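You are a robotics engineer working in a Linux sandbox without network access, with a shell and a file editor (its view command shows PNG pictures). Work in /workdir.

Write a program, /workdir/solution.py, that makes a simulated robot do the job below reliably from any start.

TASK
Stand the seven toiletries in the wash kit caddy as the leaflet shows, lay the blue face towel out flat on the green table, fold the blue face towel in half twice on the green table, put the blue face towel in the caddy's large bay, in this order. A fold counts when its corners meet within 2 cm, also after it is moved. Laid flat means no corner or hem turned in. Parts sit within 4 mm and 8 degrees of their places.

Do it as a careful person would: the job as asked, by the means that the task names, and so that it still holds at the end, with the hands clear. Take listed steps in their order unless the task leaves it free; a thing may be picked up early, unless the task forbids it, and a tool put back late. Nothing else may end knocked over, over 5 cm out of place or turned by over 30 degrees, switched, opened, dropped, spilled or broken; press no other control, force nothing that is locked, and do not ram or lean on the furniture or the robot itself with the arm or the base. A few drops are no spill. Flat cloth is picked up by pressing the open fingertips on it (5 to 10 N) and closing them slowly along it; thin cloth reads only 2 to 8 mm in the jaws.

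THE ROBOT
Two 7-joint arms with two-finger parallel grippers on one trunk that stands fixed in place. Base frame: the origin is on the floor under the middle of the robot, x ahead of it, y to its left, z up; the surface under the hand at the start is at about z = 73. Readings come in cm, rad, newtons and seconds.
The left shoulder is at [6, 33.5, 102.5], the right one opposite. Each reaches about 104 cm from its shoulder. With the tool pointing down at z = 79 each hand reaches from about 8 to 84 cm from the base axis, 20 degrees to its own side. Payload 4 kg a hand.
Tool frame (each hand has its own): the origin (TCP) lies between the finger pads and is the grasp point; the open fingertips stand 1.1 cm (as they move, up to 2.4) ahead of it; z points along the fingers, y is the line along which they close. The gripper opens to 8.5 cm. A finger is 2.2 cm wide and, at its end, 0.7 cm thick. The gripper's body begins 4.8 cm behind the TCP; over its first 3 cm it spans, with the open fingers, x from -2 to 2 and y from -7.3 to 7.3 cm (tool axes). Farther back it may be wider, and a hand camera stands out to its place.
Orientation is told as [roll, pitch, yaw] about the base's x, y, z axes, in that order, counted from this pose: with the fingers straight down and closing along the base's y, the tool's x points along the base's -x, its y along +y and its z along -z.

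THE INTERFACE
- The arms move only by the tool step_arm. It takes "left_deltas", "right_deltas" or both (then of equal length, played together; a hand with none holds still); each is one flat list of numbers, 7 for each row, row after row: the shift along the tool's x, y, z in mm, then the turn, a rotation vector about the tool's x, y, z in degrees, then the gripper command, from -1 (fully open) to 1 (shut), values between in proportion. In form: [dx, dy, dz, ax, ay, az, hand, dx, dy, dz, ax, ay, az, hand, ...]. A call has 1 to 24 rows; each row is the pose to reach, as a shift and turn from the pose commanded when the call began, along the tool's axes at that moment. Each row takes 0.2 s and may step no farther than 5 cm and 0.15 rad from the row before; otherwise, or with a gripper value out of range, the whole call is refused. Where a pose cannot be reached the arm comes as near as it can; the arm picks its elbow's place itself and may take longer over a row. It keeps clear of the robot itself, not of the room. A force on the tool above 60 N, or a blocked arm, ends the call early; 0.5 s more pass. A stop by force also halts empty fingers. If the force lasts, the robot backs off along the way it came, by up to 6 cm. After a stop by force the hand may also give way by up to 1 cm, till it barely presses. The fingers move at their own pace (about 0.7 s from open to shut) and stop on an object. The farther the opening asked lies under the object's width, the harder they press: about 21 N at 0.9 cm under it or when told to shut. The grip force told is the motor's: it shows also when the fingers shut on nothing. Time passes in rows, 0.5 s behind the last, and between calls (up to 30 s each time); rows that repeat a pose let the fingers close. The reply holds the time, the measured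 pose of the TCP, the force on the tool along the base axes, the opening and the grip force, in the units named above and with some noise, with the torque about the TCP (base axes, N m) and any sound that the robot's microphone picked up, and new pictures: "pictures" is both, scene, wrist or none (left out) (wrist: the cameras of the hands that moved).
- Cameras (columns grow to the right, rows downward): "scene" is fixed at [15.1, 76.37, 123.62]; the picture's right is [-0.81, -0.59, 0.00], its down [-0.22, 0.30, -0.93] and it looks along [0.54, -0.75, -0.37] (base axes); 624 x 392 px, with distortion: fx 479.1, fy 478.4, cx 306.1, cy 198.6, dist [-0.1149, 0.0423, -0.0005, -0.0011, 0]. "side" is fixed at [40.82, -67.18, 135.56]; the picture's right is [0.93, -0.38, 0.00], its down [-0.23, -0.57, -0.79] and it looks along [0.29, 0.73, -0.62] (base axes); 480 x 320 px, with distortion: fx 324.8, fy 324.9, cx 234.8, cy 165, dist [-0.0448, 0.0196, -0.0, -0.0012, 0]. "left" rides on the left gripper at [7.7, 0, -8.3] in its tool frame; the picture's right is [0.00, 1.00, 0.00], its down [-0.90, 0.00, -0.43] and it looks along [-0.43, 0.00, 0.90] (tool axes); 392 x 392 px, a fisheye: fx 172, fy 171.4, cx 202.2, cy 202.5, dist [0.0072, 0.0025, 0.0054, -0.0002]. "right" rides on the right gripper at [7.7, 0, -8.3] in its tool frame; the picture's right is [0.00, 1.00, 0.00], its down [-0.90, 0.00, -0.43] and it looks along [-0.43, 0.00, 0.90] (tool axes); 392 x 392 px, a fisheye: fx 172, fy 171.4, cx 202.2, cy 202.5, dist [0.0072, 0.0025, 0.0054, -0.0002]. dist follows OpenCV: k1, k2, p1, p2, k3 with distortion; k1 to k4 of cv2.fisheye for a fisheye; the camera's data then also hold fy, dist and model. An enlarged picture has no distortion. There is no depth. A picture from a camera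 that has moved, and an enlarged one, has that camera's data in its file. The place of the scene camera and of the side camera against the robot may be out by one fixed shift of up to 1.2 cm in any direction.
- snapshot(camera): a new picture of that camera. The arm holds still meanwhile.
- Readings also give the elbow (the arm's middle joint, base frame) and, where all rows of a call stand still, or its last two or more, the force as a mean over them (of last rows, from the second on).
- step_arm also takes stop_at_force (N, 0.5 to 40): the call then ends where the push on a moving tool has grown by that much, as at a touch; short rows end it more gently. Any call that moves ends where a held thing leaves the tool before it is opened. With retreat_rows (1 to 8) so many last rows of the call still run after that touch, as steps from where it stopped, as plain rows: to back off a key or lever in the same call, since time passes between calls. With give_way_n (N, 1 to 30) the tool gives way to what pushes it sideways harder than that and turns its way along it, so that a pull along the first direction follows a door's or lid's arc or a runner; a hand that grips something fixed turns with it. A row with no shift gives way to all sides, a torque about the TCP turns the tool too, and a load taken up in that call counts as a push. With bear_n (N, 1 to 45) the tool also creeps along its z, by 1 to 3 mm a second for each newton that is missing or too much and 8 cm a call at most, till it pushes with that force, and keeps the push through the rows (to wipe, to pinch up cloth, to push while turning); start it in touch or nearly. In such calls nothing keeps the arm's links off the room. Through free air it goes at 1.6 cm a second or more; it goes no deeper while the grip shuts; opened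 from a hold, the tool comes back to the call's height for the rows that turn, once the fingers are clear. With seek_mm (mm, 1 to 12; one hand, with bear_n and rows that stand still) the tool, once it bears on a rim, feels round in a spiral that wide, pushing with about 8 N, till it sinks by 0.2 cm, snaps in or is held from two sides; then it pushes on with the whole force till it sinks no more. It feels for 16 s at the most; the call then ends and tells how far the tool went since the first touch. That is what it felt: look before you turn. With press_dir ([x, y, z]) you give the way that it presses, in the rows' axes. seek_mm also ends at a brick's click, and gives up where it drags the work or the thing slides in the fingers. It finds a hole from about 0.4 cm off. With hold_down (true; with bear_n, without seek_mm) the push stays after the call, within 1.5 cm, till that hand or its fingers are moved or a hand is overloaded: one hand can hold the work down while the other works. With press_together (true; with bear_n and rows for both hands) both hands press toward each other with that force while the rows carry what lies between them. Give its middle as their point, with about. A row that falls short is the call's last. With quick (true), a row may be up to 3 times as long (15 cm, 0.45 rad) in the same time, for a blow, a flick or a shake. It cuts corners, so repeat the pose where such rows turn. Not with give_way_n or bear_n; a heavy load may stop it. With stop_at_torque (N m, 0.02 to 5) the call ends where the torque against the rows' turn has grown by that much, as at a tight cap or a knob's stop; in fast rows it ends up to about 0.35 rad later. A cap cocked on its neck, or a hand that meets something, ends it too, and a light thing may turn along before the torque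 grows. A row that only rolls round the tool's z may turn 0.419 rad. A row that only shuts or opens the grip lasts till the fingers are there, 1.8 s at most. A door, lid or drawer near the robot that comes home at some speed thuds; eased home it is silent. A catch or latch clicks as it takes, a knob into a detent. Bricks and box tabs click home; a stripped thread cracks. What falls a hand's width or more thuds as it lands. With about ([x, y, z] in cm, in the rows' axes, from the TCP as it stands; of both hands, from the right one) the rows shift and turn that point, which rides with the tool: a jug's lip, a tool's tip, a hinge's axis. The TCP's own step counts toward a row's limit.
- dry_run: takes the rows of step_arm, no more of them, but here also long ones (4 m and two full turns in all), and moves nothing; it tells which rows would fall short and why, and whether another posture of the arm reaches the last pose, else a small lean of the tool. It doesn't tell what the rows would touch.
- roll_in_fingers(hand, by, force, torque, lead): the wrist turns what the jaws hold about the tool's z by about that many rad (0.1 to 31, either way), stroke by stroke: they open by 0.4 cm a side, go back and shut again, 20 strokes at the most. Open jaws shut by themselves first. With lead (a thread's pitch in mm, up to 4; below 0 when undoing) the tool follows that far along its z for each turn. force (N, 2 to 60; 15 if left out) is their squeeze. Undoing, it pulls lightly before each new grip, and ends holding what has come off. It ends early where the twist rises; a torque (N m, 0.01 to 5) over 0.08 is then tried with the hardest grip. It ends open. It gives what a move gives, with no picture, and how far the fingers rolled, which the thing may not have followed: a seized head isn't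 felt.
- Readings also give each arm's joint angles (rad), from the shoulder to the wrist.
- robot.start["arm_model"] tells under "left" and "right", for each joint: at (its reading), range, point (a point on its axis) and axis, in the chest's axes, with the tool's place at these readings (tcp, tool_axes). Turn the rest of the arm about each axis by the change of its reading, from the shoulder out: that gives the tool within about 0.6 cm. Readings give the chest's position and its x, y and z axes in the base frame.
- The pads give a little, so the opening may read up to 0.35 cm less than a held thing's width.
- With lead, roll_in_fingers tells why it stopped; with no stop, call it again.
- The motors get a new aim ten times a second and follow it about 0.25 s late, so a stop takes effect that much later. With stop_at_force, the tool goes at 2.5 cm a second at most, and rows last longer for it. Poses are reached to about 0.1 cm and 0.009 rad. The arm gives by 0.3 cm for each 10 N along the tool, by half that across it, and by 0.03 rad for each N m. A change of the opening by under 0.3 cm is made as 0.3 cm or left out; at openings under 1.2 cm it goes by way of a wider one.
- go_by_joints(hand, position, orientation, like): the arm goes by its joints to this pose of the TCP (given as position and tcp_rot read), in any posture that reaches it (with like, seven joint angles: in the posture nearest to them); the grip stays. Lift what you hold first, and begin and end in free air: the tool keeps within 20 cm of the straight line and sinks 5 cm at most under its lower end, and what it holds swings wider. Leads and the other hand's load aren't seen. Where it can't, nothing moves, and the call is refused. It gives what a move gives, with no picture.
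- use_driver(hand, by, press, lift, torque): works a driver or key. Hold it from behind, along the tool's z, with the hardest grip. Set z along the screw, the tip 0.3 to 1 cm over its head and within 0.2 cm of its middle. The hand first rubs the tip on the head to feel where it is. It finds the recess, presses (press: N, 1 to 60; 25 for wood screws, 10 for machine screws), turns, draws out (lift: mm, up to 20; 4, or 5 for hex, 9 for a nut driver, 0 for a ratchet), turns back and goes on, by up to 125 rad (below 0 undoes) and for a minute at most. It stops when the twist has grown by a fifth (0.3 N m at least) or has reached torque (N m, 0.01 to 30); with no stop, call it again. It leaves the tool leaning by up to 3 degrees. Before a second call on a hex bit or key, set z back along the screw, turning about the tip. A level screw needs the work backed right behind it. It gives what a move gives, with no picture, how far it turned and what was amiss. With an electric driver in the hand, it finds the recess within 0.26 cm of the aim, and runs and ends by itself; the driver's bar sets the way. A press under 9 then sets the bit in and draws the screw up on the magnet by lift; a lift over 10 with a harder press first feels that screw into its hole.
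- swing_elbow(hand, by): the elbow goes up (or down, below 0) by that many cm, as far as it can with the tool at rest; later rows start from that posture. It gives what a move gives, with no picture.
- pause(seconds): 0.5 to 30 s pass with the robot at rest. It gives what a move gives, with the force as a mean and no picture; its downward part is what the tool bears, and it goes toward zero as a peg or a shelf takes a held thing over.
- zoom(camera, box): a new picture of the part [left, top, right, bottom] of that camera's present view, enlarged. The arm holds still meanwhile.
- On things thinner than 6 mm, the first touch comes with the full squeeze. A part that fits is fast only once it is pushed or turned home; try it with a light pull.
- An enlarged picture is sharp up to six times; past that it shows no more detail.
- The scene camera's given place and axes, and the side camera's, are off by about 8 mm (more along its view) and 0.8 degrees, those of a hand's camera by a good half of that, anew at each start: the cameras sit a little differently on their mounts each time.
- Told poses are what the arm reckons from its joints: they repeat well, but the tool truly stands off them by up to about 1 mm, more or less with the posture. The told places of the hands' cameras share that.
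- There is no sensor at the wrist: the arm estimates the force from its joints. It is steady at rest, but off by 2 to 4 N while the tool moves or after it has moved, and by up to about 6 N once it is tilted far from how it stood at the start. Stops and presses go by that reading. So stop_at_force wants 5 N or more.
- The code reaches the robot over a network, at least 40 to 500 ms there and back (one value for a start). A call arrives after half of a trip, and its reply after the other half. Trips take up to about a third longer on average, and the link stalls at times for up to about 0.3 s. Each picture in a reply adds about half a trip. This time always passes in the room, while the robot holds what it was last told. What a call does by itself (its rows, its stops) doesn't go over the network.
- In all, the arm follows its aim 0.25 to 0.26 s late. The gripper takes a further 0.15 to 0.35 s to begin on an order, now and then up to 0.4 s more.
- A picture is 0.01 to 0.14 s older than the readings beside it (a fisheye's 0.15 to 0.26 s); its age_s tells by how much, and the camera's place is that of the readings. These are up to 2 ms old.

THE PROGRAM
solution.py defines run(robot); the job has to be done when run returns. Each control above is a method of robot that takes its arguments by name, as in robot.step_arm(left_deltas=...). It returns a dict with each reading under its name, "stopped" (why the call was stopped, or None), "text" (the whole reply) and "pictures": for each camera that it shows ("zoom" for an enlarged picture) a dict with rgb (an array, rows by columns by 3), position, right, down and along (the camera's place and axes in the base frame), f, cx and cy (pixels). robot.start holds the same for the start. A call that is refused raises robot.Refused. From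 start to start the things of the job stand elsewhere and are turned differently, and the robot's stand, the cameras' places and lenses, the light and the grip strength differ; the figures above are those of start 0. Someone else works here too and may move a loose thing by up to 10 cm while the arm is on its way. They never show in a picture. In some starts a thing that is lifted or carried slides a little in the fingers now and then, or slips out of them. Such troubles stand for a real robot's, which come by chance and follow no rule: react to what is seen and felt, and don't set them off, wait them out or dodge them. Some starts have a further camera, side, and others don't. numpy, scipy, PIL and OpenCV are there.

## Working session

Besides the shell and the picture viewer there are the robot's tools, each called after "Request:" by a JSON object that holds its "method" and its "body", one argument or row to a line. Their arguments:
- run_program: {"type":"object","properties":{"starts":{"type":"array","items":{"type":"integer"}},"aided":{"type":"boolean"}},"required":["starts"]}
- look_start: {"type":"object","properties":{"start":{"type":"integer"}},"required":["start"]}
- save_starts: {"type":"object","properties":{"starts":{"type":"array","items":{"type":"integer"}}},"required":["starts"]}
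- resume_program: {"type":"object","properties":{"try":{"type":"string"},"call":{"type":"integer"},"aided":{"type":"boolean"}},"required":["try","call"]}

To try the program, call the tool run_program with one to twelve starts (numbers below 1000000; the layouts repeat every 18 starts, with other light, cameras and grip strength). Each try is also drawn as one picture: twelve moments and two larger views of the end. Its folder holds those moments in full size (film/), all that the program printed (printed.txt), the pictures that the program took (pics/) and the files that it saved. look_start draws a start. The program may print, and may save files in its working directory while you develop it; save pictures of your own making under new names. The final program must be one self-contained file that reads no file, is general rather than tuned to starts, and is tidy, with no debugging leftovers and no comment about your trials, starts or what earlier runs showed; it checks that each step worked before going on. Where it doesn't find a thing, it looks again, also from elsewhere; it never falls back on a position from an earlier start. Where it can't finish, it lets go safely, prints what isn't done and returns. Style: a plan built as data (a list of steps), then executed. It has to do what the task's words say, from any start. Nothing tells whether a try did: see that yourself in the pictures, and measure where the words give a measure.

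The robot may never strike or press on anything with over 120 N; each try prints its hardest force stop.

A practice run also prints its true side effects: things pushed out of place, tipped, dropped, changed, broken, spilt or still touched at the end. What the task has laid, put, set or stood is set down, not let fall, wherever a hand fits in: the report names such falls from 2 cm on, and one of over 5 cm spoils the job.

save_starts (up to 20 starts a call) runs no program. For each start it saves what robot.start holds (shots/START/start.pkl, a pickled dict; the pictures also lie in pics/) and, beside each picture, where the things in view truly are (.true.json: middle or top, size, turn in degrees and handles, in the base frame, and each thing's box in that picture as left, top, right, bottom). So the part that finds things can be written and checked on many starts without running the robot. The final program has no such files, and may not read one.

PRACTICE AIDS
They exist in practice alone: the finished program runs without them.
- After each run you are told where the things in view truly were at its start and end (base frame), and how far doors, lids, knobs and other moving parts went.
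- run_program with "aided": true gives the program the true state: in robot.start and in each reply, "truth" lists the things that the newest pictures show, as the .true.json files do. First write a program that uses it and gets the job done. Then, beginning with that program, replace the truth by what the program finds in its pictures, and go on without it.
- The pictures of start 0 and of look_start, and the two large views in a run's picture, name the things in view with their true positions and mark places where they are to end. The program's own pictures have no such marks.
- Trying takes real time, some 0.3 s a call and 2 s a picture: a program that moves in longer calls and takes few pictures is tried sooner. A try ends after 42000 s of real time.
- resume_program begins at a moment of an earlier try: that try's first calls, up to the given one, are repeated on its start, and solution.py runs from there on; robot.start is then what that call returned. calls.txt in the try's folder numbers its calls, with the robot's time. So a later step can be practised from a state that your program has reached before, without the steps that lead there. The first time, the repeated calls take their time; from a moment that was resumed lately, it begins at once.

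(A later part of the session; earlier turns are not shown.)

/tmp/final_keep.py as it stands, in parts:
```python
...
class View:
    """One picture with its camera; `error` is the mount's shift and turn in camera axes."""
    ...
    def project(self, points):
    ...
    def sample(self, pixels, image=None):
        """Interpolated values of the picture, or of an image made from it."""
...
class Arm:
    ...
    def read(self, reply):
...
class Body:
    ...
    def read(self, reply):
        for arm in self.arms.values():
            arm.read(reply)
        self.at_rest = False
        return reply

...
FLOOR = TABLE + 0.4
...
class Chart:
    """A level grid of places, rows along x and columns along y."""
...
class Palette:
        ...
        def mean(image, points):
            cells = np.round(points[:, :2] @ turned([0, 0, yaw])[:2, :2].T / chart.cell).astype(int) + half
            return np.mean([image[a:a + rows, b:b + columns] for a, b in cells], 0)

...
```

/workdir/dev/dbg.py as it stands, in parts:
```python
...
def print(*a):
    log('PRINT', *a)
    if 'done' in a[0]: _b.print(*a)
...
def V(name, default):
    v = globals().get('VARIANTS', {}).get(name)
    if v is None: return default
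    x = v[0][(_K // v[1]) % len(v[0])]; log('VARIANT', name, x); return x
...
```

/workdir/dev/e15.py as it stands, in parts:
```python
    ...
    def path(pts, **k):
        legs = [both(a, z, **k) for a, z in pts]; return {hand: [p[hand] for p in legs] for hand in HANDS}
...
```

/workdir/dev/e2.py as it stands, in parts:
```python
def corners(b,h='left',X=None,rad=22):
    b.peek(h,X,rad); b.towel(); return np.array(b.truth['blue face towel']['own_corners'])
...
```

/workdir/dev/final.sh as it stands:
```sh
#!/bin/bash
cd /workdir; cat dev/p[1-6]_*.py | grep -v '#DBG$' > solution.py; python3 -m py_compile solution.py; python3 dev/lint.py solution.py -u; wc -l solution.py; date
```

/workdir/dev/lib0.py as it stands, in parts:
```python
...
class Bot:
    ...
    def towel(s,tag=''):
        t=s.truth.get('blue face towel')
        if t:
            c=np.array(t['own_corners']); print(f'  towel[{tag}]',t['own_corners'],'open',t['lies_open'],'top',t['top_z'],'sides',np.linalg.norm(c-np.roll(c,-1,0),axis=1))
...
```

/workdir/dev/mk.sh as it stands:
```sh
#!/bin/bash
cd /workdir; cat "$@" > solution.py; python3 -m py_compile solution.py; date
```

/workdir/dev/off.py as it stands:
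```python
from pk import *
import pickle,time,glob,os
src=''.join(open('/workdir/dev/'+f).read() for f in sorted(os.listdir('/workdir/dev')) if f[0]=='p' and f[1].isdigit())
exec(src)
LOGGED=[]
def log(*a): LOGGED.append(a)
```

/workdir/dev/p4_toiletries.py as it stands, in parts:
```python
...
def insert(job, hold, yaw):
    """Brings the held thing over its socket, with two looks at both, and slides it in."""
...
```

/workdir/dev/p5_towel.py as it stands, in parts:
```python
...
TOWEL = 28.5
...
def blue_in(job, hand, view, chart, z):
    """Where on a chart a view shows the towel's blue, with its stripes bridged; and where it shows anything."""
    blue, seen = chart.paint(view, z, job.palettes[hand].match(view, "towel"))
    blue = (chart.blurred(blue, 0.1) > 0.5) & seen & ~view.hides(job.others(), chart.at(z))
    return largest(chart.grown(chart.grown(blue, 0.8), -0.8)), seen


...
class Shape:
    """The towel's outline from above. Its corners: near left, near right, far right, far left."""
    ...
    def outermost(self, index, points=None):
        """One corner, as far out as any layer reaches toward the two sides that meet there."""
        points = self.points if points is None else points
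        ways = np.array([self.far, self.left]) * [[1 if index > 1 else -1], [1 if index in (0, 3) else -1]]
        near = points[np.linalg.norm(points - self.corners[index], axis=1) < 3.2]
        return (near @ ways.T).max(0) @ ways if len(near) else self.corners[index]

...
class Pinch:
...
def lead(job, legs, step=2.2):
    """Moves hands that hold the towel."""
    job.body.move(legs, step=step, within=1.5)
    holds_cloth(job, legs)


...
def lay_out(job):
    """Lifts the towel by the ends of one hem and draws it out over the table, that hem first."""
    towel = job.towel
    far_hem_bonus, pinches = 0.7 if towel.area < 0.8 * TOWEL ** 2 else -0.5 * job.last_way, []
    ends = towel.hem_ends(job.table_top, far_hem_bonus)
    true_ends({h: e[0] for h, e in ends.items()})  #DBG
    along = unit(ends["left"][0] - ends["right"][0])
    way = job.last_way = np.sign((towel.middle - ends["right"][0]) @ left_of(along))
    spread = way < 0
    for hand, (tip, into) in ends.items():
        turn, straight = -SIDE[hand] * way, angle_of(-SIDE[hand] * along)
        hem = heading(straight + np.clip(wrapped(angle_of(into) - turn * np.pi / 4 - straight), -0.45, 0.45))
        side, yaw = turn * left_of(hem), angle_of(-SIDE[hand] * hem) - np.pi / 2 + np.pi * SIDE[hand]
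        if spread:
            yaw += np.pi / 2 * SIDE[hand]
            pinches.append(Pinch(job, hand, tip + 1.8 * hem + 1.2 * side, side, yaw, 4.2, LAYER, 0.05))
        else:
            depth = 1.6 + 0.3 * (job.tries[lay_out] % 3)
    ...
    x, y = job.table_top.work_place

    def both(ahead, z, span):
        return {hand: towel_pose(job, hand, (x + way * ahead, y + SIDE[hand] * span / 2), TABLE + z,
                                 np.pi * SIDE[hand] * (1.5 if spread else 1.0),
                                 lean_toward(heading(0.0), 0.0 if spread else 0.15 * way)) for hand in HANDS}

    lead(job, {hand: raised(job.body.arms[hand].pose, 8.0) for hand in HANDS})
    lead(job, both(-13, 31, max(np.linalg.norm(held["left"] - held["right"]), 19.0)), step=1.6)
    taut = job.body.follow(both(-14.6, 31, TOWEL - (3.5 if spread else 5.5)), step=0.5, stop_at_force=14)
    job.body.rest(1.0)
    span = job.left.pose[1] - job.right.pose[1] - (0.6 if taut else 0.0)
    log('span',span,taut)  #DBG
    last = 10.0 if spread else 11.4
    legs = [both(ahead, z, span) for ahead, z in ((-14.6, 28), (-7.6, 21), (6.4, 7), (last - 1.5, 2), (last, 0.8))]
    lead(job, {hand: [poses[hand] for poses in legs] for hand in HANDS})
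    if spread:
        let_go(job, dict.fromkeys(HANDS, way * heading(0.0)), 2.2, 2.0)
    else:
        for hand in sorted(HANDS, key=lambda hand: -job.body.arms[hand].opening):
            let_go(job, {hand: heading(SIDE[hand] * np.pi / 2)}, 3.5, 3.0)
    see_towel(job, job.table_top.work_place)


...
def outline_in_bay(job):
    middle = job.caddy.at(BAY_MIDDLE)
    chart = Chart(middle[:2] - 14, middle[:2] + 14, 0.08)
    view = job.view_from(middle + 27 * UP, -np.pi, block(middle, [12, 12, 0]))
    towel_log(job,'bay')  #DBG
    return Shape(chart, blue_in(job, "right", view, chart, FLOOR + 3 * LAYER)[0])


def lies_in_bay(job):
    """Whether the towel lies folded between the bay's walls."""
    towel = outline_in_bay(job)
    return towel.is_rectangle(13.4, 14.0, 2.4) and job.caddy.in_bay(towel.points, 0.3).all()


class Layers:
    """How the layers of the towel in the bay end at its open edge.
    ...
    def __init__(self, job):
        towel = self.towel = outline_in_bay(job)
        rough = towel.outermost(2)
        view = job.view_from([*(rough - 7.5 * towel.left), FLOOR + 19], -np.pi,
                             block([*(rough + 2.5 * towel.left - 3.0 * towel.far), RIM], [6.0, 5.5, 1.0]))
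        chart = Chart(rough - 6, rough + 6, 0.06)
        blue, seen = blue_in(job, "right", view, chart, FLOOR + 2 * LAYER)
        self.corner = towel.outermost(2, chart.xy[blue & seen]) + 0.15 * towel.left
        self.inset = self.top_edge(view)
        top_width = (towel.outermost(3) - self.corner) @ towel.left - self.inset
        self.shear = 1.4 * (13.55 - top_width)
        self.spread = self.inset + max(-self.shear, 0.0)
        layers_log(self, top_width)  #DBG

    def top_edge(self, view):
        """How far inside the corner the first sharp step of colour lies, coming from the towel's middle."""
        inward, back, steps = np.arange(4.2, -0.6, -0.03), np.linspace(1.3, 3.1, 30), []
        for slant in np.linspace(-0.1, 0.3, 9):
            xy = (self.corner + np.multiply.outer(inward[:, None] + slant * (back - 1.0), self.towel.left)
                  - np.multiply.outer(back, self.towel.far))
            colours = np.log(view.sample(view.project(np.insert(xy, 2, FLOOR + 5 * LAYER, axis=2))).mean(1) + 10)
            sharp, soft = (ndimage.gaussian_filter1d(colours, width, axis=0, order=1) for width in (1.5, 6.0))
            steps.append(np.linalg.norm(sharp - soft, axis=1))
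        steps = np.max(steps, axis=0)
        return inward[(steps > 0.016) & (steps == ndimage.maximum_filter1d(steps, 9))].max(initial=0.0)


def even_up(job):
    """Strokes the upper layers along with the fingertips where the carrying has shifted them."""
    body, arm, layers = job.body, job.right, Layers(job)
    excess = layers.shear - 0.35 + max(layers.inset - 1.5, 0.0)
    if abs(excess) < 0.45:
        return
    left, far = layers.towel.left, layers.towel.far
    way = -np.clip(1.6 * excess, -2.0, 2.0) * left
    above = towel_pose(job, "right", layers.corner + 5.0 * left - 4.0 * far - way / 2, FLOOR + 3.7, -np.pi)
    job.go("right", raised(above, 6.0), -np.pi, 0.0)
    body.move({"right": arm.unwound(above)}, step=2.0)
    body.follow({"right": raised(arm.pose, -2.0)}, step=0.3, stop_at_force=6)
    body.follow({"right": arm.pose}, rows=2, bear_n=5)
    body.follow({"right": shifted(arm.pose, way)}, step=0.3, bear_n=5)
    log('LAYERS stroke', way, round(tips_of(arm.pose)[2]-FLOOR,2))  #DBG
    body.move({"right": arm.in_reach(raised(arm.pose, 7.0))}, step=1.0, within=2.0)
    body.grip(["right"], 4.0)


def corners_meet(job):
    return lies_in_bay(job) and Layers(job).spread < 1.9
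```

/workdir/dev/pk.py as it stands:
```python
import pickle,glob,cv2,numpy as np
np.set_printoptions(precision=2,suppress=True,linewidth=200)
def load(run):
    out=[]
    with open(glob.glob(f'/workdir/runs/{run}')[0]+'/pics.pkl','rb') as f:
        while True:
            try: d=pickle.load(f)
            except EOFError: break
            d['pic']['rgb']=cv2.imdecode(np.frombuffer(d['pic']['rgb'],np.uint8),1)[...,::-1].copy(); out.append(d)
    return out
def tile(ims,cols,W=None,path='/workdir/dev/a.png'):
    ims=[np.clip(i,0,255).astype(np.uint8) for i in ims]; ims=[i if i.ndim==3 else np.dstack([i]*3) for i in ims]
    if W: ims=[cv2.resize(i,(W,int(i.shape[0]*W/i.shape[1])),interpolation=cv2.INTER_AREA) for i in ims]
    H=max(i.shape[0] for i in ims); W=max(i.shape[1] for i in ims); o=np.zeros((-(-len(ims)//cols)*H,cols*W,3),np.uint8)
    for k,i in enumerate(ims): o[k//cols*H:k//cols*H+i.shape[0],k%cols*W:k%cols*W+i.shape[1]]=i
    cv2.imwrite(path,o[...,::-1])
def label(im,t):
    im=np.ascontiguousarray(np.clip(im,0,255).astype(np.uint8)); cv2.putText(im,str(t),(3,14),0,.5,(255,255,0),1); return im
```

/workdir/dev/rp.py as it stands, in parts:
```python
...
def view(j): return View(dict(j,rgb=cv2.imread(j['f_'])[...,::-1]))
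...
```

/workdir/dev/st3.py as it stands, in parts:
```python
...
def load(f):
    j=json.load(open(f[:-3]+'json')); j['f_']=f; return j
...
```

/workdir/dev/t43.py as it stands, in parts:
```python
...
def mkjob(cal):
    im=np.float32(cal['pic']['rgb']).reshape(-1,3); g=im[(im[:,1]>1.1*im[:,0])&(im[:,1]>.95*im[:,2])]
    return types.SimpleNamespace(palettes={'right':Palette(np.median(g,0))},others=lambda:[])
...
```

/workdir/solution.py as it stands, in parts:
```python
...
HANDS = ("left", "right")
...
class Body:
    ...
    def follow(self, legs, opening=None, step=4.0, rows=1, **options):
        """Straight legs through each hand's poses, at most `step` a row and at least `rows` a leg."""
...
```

```bash
cd /workdir && cat > dev/t46.py <<'EOF'
import sys,re; sys.path.insert(0,'/workdir/dev')
from off import *
ims=[]
for d in sorted(glob.glob('/workdir/runs/%s_*'%sys.argv[1])):
    o=d[-3:]
    for l in open(d+'/log.txt'):
        if l.startswith('EXP'):
            a=[np.array(x.split(),float) for x in re.findall(r'\[([^\]]*)\]',l)]; t=l.split()[1]
            if t=='hang': o+=' |h %.1f,%.1f z%.1f'%(a[0][0],a[1][0],a[1][2])
            elif t[0]!='z': o+=' %s %.1f,%.1f'%(t,*a[2])
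    print(o)
    P=[p for p in load(d.split('/')[-1]) if p['cam']=='scene' and p['kind']=='zoom']
    if d[-3:] in('354','365'): ims+=[label(P[k]['pic']['rgb'],f'{d[-3:]} {k}') for k in (0,1,-6,-4,-3,-2)]
tile(ims,6,300)
EOF
python3 dev/t46.py 028
```

```text
291 |h -0.1,-4.7 z6.7 base 22.2,22.4 |h -1.4,-6.5 z6.9 base 22.3,23.2 |h -0.9,-6.8 z7.0 shallow 21.0,22.0 |h -1.7,-6.7 z7.1 base 22.3,23.1 |h -2.0,-6.8 z5.1 fast 23.1,23.4 |h -0.9,-6.7 z6.9 base 22.4,23.1 |h -3.1,-7.7 z5.3 swing 23.4,23.2 |h -0.9,-4.7 z6.7 base 22.8,23.0 |h 0.4,-2.3 z7.2 lean 20.1,20.2 |h -1.2,-5.2 z6.8 slow 23.0,22.8
330 |h 0.6,-4.1 z7.5 base 18.1,19.7 |h 2.1,-4.1 z7.4 base 17.5,20.0 |h 1.9,-4.3 z7.3 shallow 21.0,19.3 |h 1.7,-3.6 z7.3 base 17.9,20.0 |h 1.6,-3.5 z5.2 fast 17.7,21.5 |h 2.0,-3.6 z7.4 base 17.9,19.8 |h 2.2,-3.6 z5.4 swing 23.5,20.8 |h 1.5,-4.0 z7.4 base 18.3,20.1 |h 0.8,-4.5 z8.0 lean 19.9,18.6 |h 1.7,-4.0 z7.3 slow 21.1,20.7
349 |h 1.3,-3.4 z6.8 base 17.8,20.6 |h 0.2,-1.8 z6.9 base 20.5,20.8 |h -0.1,-2.7 z6.6 shallow 19.4,19.5 |h -0.1,-3.1 z6.8 base 20.8,21.1 |h -0.3,-3.0 z4.6 fast 21.6,22.4 |h -0.2,-3.0 z6.5 base 21.2,20.8 |h -0.2,-3.5 z4.8 swing 24.0,22.5 |h 0.1,-1.9 z6.7 base 20.9,20.8 |h 0.7,-2.0 z7.2 lean 19.1,19.3 |h 0.3,-2.6 z6.6 slow 21.1,21.2
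354 |h -1.3,-2.3 z7.4 base 19.4,19.6 |h -0.6,-2.3 z7.3 base 19.4,19.6 |h -0.7,-2.2 z7.2 shallow 19.5,18.3 |h -0.8,-3.1 z7.2 base 19.6,20.0 |h -1.2,-1.9 z5.2 fast 22.5,22.1 |h -3.6,-5.5 z7.4 base 22.5,22.2 |h -3.9,-6.6 z5.2 swing 23.4,22.0 |h -3.6,-5.7 z7.4 base 22.6,22.2 |h -3.5,-6.0 z7.8 lean 21.4,21.9 |h -3.3,-5.6 z7.5 slow 22.2,21.8
365 |h -2.9,-6.1 z7.8 base 21.1,20.7 |h -4.3,-6.2 z7.7 base 21.6,21.0 |h -4.4,-6.3 z7.7 shallow 21.0,20.4 |h -4.7,-6.3 z7.7 base 21.7,21.2 |h -4.7,-6.1 z5.8 fast 22.4,22.0 |h -4.4,-6.5 z7.7 base 21.6,21.2 |h -4.4,-6.2 z5.7 swing 21.4,20.4 |h -4.0,-7.4 z7.9 base 21.3,21.3 |h -3.4,-6.8 z8.7 lean 20.5,20.7 |h -4.0,-6.1 z7.7 slow 22.1,22.0
```

View /workdir/dev/a.png

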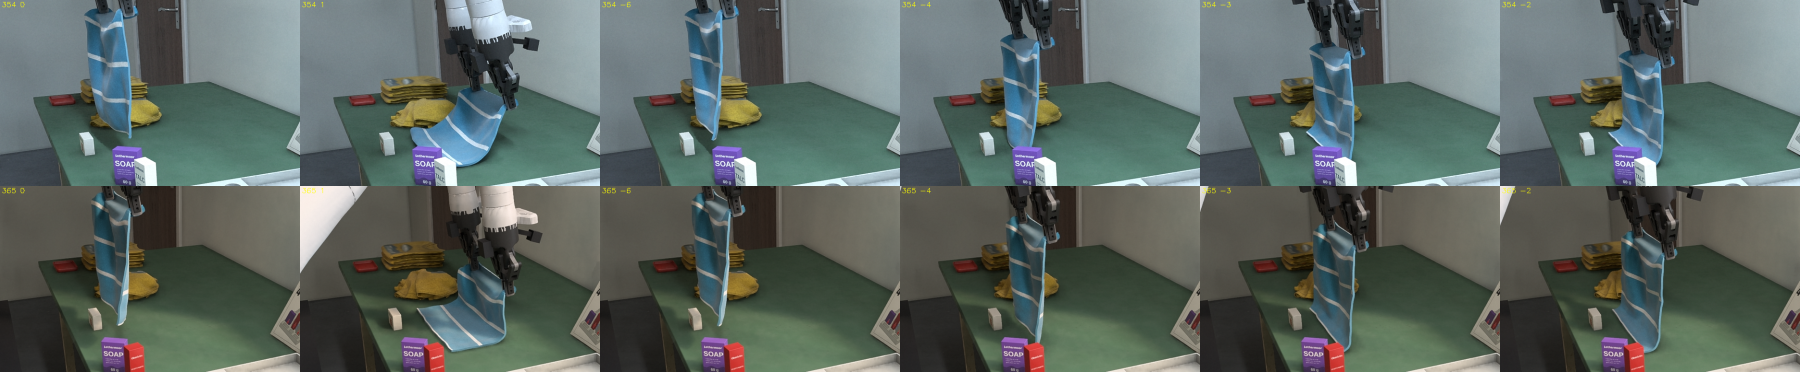

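```bash
cd /workdir && cat > dev/t47.py <<'EOF'
from t43 import *
out=[]
for d in sorted(glob.glob('/workdir/runs/%s_*'%sys.argv[1])):
    P=load(d.split('/')[-1]); cal=[q for q in P if 'calibrate' in q['by'] and q['cam']=='right'][0]
    for k,p in enumerate(P):
        if p['by'].startswith('_note<__init__<'): out.append((d[-3:],P[k-1],p,cal))
pickle.dump(out,open('/workdir/dev/lay%s.pkl'%sys.argv[1],'wb'))
ims=[]
for n,t,p,cal in out:
    c=np.array(p['truth']['blue face towel']['own_corners']); v=View(p['pic'],p['err']['right']); im=np.ascontiguousarray(p['pic']['rgb'])
    for q in v.project(c): cv2.circle(im,(int(q[0]),int(q[1])),4,(255,0,0),1)
    ims.append(label(im,n))
tile(ims,8,230)
EOF
cd dev && python3 t47.py 027
```

```text
(no output)
```

View /workdir/dev/a.png

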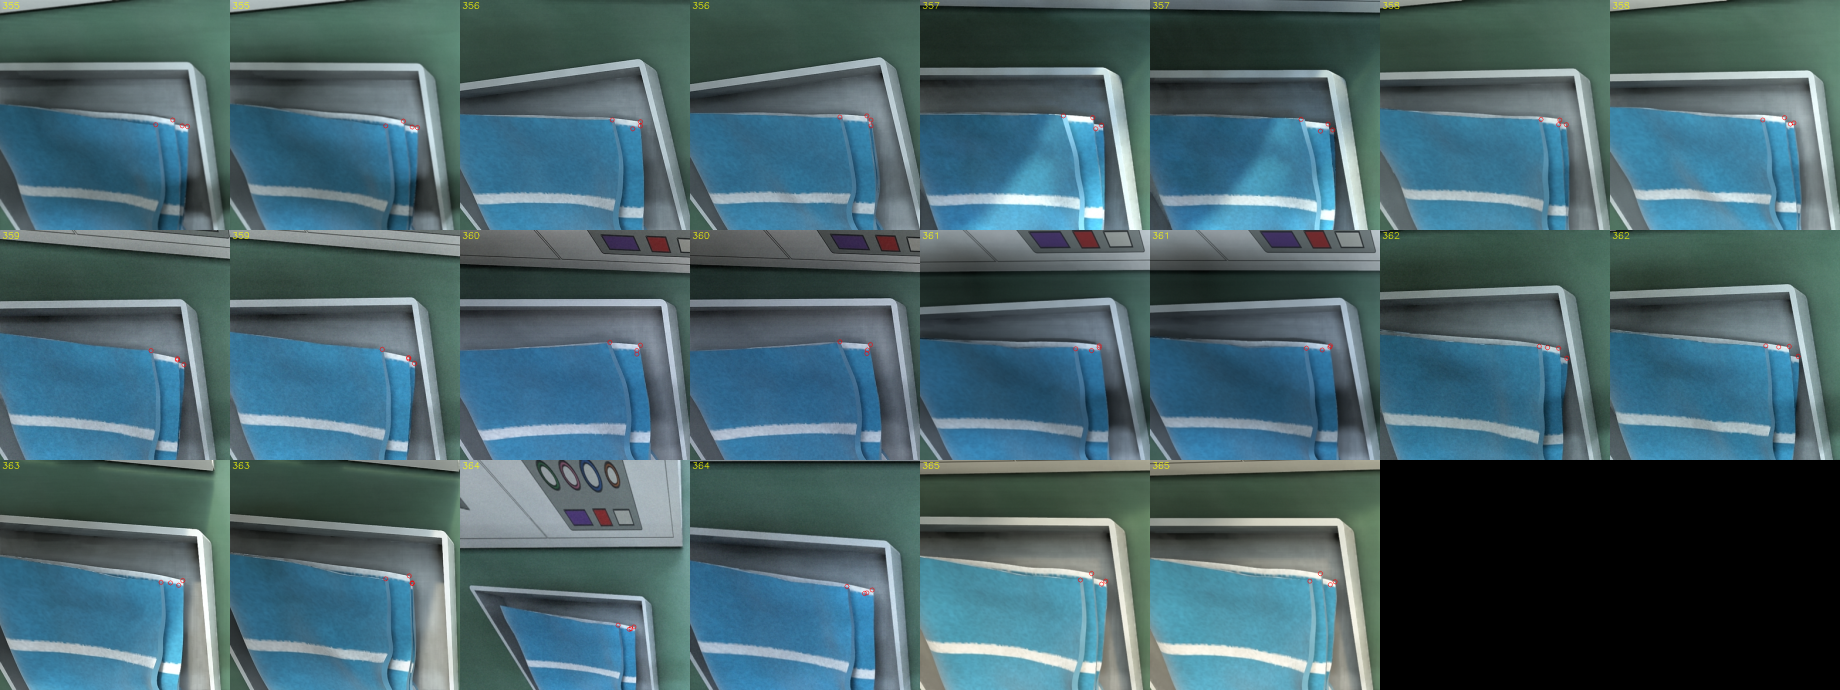

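```bash
cd /workdir && grep "__init__\|outline_in_bay" runs/027_start364/log.txt | cut -c1-170; cat > dev/t48.py <<'EOF'
from t43 import *
def top_edge(view, corner, towel, b0, b1, z, th, slants):
    inward, back, steps = np.arange(4.2, -0.6, -0.03), np.linspace(b0, b1, 30), []
    for slant in slants:
        xy = (corner + np.multiply.outer(inward[:, None] + slant * (back - b0), towel.left) - np.multiply.outer(back, towel.far))
        colours = np.log(view.sample(view.project(np.insert(xy, 2, FLOOR + z, axis=2))).mean(1) + 10)
        sharp, soft = (ndimage.gaussian_filter1d(colours, width, axis=0, order=1) for width in (1.5, 6.0))
        steps.append(np.linalg.norm(sharp - soft, axis=1))
    steps = np.max(steps, axis=0)
    return inward[(steps > th) & (steps == ndimage.maximum_filter1d(steps, 9))].max(initial=0.0), inward, steps
items=[]
def shape(job,p):
    v=View(p['pic'],p['err']['right']); m=v.place[:2]; ch=Chart(m-14,m+14,0.08)
    return Shape(ch,blue_in(job,'right',v,ch,FLOOR+1.5)[0])
def add(job,s,p,valid,n):
    v=View(p['pic'],p['err']['right']); c=np.array(p['truth']['blue face towel']['own_corners'])
    if not valid: s.corners[2]=c[:2,:2].mean(0)
    r=s.outermost(2); ch=Chart(r-6,r+6,0.06); b,seen=blue_in(job,'right',v,ch,FLOOR+1.0)
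    items.append((v,s.outermost(2,ch.xy[b&seen])+.15*s.left,s,c[:,:2]@s.left,valid,n))
last=None
for f in sorted(glob.glob('/workdir/dev/lay0*.pkl')):
  for n,t,p,cal in pickle.load(open(f,'rb')):
    key=(n,tuple(np.round(p['truth']['blue face towel']['own_corners'][3],1)))
    if key!=last: job=mkjob(cal); add(job,shape(job,t),p,True,n)
    last=key
cals={n[-3:]:c for n,p,c in pickle.load(open('/workdir/dev/tops.pkl','rb')) if n[:3]=='026'}
for D in pickle.load(open('/workdir/dev/c026.pkl','rb')):
    job=mkjob(cals[D['start']])
    for k,g in enumerate(D['groups']): add(job,shape(job,D['top']),g[1],k==0,D['start'])
for b0,b1,sl in ((1.3,3.1,(-.1,.3)),(0.9,2.3,(-.25,.25)),(0.6,2.0,(-.25,.25)),(0.9,2.7,(-.25,.25)),(0.6,2.4,(-.25,.25)),(1.1,2.3,(-.3,.3))):
  for th in (0.02,0.028):
    R=[]
    for v,corner,s,y,valid,n in items:
        A,i,P=top_edge(v,corner,s,b0,b1,2.5,th,np.linspace(*sl,11)); true=y[3]-corner@s.left
        R.append([A-(y[3]-y.min()),(s.outermost(3)-corner)@s.left-A,y[3]-y[2],valid,P[i>true+.8].max(initial=0),P[np.abs(i-true)<.45].max(),A,int(n)])
    R=np.array(R); V=R[R[:,3]>0]; M=np.c_[V[:,1],np.ones(len(V))]; w=np.linalg.lstsq(M,V[:,2],rcond=None)[0]
    M2=np.c_[M,V[:,6]]; w2=np.linalg.lstsq(M2,V[:,2],rcond=None)[0]; bad=np.abs(R[:,0])>.65
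    print(b0,b1,th,'Aerr %.2f sd %.2f'%(R[~bad,0].mean(),R[~bad,0].std()),'bad',R[bad,7],'noise',np.sort(R[:,4])[-3:]*1e3,'sig',np.sort(R[:,5])[:3]*1e3,'d fit %.2f %.2f res %.2f'%(w[0],-w[1]/w[0],(M@w-V[:,2]).std()),w2,'%.2f'%(M2@w2-V[:,2]).std())
EOF
cd dev && python3 t48.py
```

```text
#413 749s step rise<go<outline_in_bay<lies_in_bay<attempt<execute R[ 69.91 -32.13  93.07][  0   0 177] F[ 0  0 -1] w4.04 g0 q[ 0.1  0.9  0.1  0.8 -0.1  1.4 -0. ]
#414 751s step go<outline_in_bay<lies_in_bay<attempt<execute R[ 60.19 -26.01  93.86][   0    0 -180] F[-1  0  0] w4.04 g0 q[ 0.2  0.6  0.1  1.3 -0.1  1.2 -0.1]
#416 752s zoom outline_in_bay<lies_in_bay<attempt<execute
#417 754s step go<outline_in_bay<__init__<even_up<attempt<execute R[ 60.2  -26.13  93.85][   0    0 -180] F[-1  0  0] w4.04 g0 q[ 0.2  0.6  0.1  1.3 -0.1  1.2 -0.1]
#419 755s zoom outline_in_bay<__init__<even_up<attempt<execute
#420 758s step go<__init__<even_up<attempt<execute R[ 64.82 -41.73  83.86][  0   0 180] F[0 1 0] w4.04 g0 q[-0.1  0.9  0.1  1.2 -0.1  1.1  0.2]
#422 759s zoom __init__<even_up<attempt<execute
#423 761s step rise<go<outline_in_bay<lies_in_bay<corners_meet<attempt<exec R[ 64.72 -41.81  92.98][  0   0 180] F[0 1 0] w4.04 g0 q[-0.1  0.8  0.1  1.1 -0.1  1.3  0.2]
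#424 763s step go<outline_in_bay<lies_in_bay<corners_meet<attempt<execute R[ 60.2  -25.95  93.9 ][  0   0 180] F[0 0 1] w4.04 g0 q[ 0.2  0.6  0.1  1.3 -0.1  1.2 -0.1]
#426 764s zoom outline_in_bay<lies_in_bay<corners_meet<attempt<execute
#427 767s step go<outline_in_bay<__init__<corners_meet<attempt<execute R[ 60.02 -26.04  93.86][  0   0 180] F[0 0 0] w4.04 g0 q[ 0.2  0.6  0.1  1.3 -0.1  1.2 -0.1]
#429 768s zoom outline_in_bay<__init__<corners_meet<attempt<execute
#430 770s step go<__init__<corners_meet<attempt<execute R[ 64.92 -41.63  83.92][   0    0 -180] F[0 1 1] w4.04 g0 q[-0.1  0.9  0.1  1.2 -0.1  1.1  0.2]
#432 772s zoom __init__<corners_meet<attempt<execute
1.3 3.1 0.02 Aerr -0.00 sd 0.19 bad [] noise [10.48 10.98 10.99] sig [34.91 43.7  52.41] d fit -1.28 13.68 res 0.34 [-1.26 17.21  0.04] 0.34
1.3 3.1 0.028 Aerr -0.03 sd 0.19 bad [] noise [10.48 10.98 10.99] sig [34.91 43.7  52.41] d fit -1.28 13.72 res 0.35 [-1.27 17.45  0.01] 0.35
0.9 2.3 0.02 Aerr -0.01 sd 0.22 bad [322.] noise [12.59 18.69 19.91] sig [26.67 26.98 29.48] d fit -1.20 13.71 res 0.35 [-1.1  14.88  0.2 ] 0.35
0.9 2.3 0.028 Aerr -0.02 sd 0.23 bad [327.] noise [12.59 18.69 19.91] sig [26.67 26.98 29.48] d fit -1.20 13.71 res 0.35 [-1.1  14.88  0.2 ] 0.35
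0.6 2.0 0.02 Aerr -0.02 sd 0.24 bad [313. 350. 350.] noise [18.74 21.1  21.14] sig [14.45 15.55 21.15] d fit -1.16 13.72 res 0.34 [-1.01 13.5   0.31] 0.33
0.6 2.0 0.028 Aerr -0.03 sd 0.24 bad [313. 322. 350.] noise [18.74 21.1  21.14] sig [14.45 15.55 21.15] d fit -1.16 13.72 res 0.34 [-1.01 13.5   0.31] 0.33
0.9 2.7 0.02 Aerr -0.00 sd 0.21 bad [] noise [11.18 15.04 17.33] sig [28.56 36.03 38.41] d fit -1.29 13.67 res 0.32 [-1.25 16.96  0.08] 0.32
0.9 2.7 0.028 Aerr -0.01 sd 0.20 bad [] noise [11.18 15.04 17.33] sig [28.56 36.03 38.41] d fit -1.35 13.67 res 0.32 [-1.31 17.75  0.08] 0.32
0.6 2.4 0.02 Aerr -0.01 sd 0.24 bad [] noise [15.39 17.36 18.41] sig [21.69 27.83 28.42] d fit -1.06 13.76 res 0.37 [-0.97 13.23  0.16] 0.36
0.6 2.4 0.028 Aerr -0.04 sd 0.25 bad [313.] noise [15.39 17.36 18.41] sig [21.69 27.83 28.42] d fit -1.10 13.76 res 0.36 [-1.01 13.75  0.17] 0.36
1.1 2.3 0.02 Aerr -0.01 sd 0.20 bad [350.] noise [13.54 15.16 21.78] sig [24.18 31.93 32.51] d fit -1.34 13.66 res 0.31 [-1.26 16.96  0.16] 0.30
1.1 2.3 0.028 Aerr -0.02 sd 0.20 bad [327.] noise [13.54 15.16 21.78] sig [24.18 31.93 32.51] d fit -1.35 13.69 res 0.31 [-1.27 17.25  0.14] 0.31
```

```bash
cd /workdir && cat > dev/t49.py <<'EOF'
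import glob,re,sys,numpy as np
np.set_printoptions(precision=1,suppress=True,linewidth=200)
def arrs(l): return [np.array(x.split(),float) for x in re.findall(r'\[([^\]]*)\]',l)]
def sp(a): c=np.array([[0,0],*[x[:2] for x in a[1:4]]]); return np.linalg.norm(c[:,None]-c,axis=2).max()
R=[]
for d in sorted(glob.glob('runs/%s_*'%sys.argv[1])):
    L=open(d+'/log.txt').read().split('\n'); g=lambda k:[arrs(l) for l in L if l.startswith(k)]
    if not g('TOWEL bay'): continue
    a=g('TOWEL  fold_away')[-1]; b=g('TOWEL  fold_across')[-1]; c=g('TOWEL bay')[0]; e=g('TOWEL bay')[-1]
    r=np.r_[(a[1]-a[3])[:2],a[2][:2],b[2][:2],b[1][:2],b[3][:2],c[2][:2],c[1][:2],c[3][:2],sp(b),sp(c),sp(e)]; R.append(r)
    print(d[-3:],'L',r[:2],'R',r[2:4],'F2 c1,c0,c3',r[4:10],'bay',r[10:16],'spread',r[16:])
np.set_printoptions(precision=2); print(np.mean(R,0)); print(np.std(R,0))
EOF
python3 dev/t49.py 027
```

```text
355 L [ 0.7 -0.7] R [ 0.  -0.3] F2 c1,c0,c3 [ 0.  -0.3  0.1 -0.2 -0.7  0.8] bay [-0.1 -0.6  0.3  0.1 -0.1  1. ] spread [1.3 1.6 1.6]
356 L [ 0.1 -0.3] R [ 0.4 -0.2] F2 c1,c0,c3 [ 0.5 -0.2  0.5 -0.8  0.7  0.6] bay [ 0.2 -0.8  0.5 -1.1  0.6  0.4] spread [1.4 1.5 1.5]
357 L [ 0.1 -0.5] R [ 0.1 -0.4] F2 c1,c0,c3 [ 0.3 -0.4  0.4 -0.7  0.1  0.4] bay [ 0.3 -0.7  0.8 -0.4  0.9  1. ] spread [1.1 1.8 1.4]
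358 L [ 0.5 -0.7] R [ 0.2 -0.3] F2 c1,c0,c3 [ 0.2 -0.2  0.2 -0.5 -0.1  0.2] bay [ 0.  -0.8  0.3 -0.6  0.3  0.3] spread [0.8 1.1 1.5]
359 L [ 0.  -0.4] R [-0.1 -0.3] F2 c1,c0,c3 [ 0.1 -0.3  0.1 -0.8  0.2  0.4] bay [-0.4 -0.6  0.  -0.4  0.5  1. ] spread [1.2 1.8 1.8]
360 L [ 0.6 -0.6] R [-0.1 -0.3] F2 c1,c0,c3 [ 0.1 -0.3  0.3 -0.8  0.   0.4] bay [ 0.3 -0.3  0.7 -0.8  0.9  0.6] spread [1.2 1.4 1.4]
361 L [ 0.5 -0.4] R [-0.1 -0.3] F2 c1,c0,c3 [ 0.1 -0.3  0.2 -0.6 -0.2  0.4] bay [ 0.2 -0.8  0.3 -1.1  0.1  0.2] spread [1.1 1.3 1.3]
362 L [ 0.3 -0.8] R [-0.4 -0.8] F2 c1,c0,c3 [-0.4 -0.8  0.1 -0.9 -0.4 -0.5] bay [-0.8 -1.4 -0.1 -1.2  0.  -0.5] spread [0.9 1.6 1.6]
363 L [ 0.6 -0.5] R [-0.3 -0.6] F2 c1,c0,c3 [-0.2 -0.7  0.1 -1.4 -0.5 -0.3] bay [-0.2 -0.8  0.1 -1.4 -0.1 -0.2] spread [1.4 1.4 1.4]
364 L [ 0.4 -0.2] R [ 0.1 -0.3] F2 c1,c0,c3 [ 0.2 -0.3 -0.1 -1.4 -0.1  0. ] bay [ 0.  -0.5  0.2 -1.1  0.3  0.3] spread [1.4 1.4 1.4]
365 L [ 0.8 -1.1] R [-0.6 -0.1] F2 c1,c0,c3 [-0.2 -0.4 -0.1 -0.5 -0.8 -0.2] bay [ 0.2 -0.6  0.7  0.1  0.2  0.6] spread [0.8 1.2 1.2]
[ 0.42 -0.56 -0.07 -0.35  0.06 -0.38  0.16 -0.78 -0.16  0.2  -0.03 -0.72  0.35 -0.72  0.33  0.43  1.15  1.48  1.47]
[0.25 0.24 0.27 0.18 0.24 0.18 0.18 0.35 0.41 0.38 0.32 0.26 0.28 0.5  0.34 0.47 0.22 0.21 0.16]
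```

```bash
cd /workdir && python3 - <<'EOF'
p='dev/p5_towel.py'; s=open(p).read()
def rep(a,b):
    global s
    assert s.count(a)==1,a
    s=s.replace(a,b)
rep('''def lies_in_bay(job):
    """Whether the towel lies folded between the bay's walls."""
    towel = outline_in_bay(job)
''','''def lies_in_bay(job, towel=None):
    """Whether the towel lies folded between the bay's walls."""
    towel = towel or outline_in_bay(job)
''')
rep("1.4 * (13.55 - top_width)","1.3 * (13.7 - top_width)")
rep("np.linspace(1.3, 3.1, 30)","np.linspace(0.9, 2.7, 30)")
rep("np.linspace(-0.1, 0.3, 9)","np.linspace(-0.25, 0.25, 11)")
rep("slant * (back - 1.0)","slant * (back - back[0])")
rep("steps > 0.016","steps > 0.023")
rep("layers.shear - 0.35 +","layers.shear - 0.3 +")
rep('''    return lies_in_bay(job) and Layers(job).spread < 1.9
''','''    layers = Layers(job)
    return lies_in_bay(job, layers.towel) and layers.spread < 1.9
''')
rep('''    """Lifts the towel by the ends of one hem and draws it out over the table, that hem first."""
''','''    """Lifts the towel by the ends of one hem and draws it out over the table, that hem first.

    A repeated pass away from the robot begins with a swing back, which throws out a hem that curls under.
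    """
''')
rep('''    spread = way < 0
    for hand, (tip''','''    spread, swung = way < 0, way > 0 and job.tries[lay_out] > 0
    for hand, (tip''')
rep('''    lead(job, both(-13, 31, max(np.linalg.norm(held["left"] - held["right"]), 19.0)), step=1.6)
    taut = job.body.follow(both(-14.6, 31, TOWEL - (3.5 if spread else 5.5)), step=0.5, stop_at_force=14)
''','''    first, last = (-3.0, 29) if swung else (-14.6, 31), 10.0 if spread else 11.4
    lead(job, both(first[0] + 1.6, 31, max(np.linalg.norm(held["left"] - held["right"]), 19.0)), step=1.6)
    taut = job.body.follow(both(*first, TOWEL - (3.5 if spread else 5.5)), step=0.5, stop_at_force=14)
''')
rep('''    last = 10.0 if spread else 11.4
    legs = [both(ahead, z, span) for ahead, z in ((-14.6, 28), (-7.6, 21), (6.4, 7), (last - 1.5, 2), (last, 0.8))]
    lead(job, {hand: [poses[hand] for poses in legs] for hand in HANDS})
''','''    down = [(-12.6, 28), (-5.6, 21), (3.4, 11)] if swung else [(-14.6, 28), (-7.6, 21)]
    legs = [both(ahead, z, span) for ahead, z in (*down, (6.4, 7), (last - 1.5, 2), (last, 0.8))]
    lead(job, {hand: [poses[hand] for poses in legs] for hand in HANDS}, step=4.97 if swung else 2.2)
''')
open(p,'w').write(s)
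EOF
cat > dev/e16.py <<'EOF'

_flat = is_flat
def is_flat(job):
    f = _flat(job); log('FLAT', job.tries[lay_out], job.last_way, f)
    return f and (_K % 2 == 0 or _K == 365 or job.tries[lay_out] >= 2)
EOF
dev/final.sh | tail -2; awk 'length>120' solution.py; dev/mk.sh dev/p[1-6]_*.py dev/e16.py dev/dbg.py
```

```text
2215 solution.py
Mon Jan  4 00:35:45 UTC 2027
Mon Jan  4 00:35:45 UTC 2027
```

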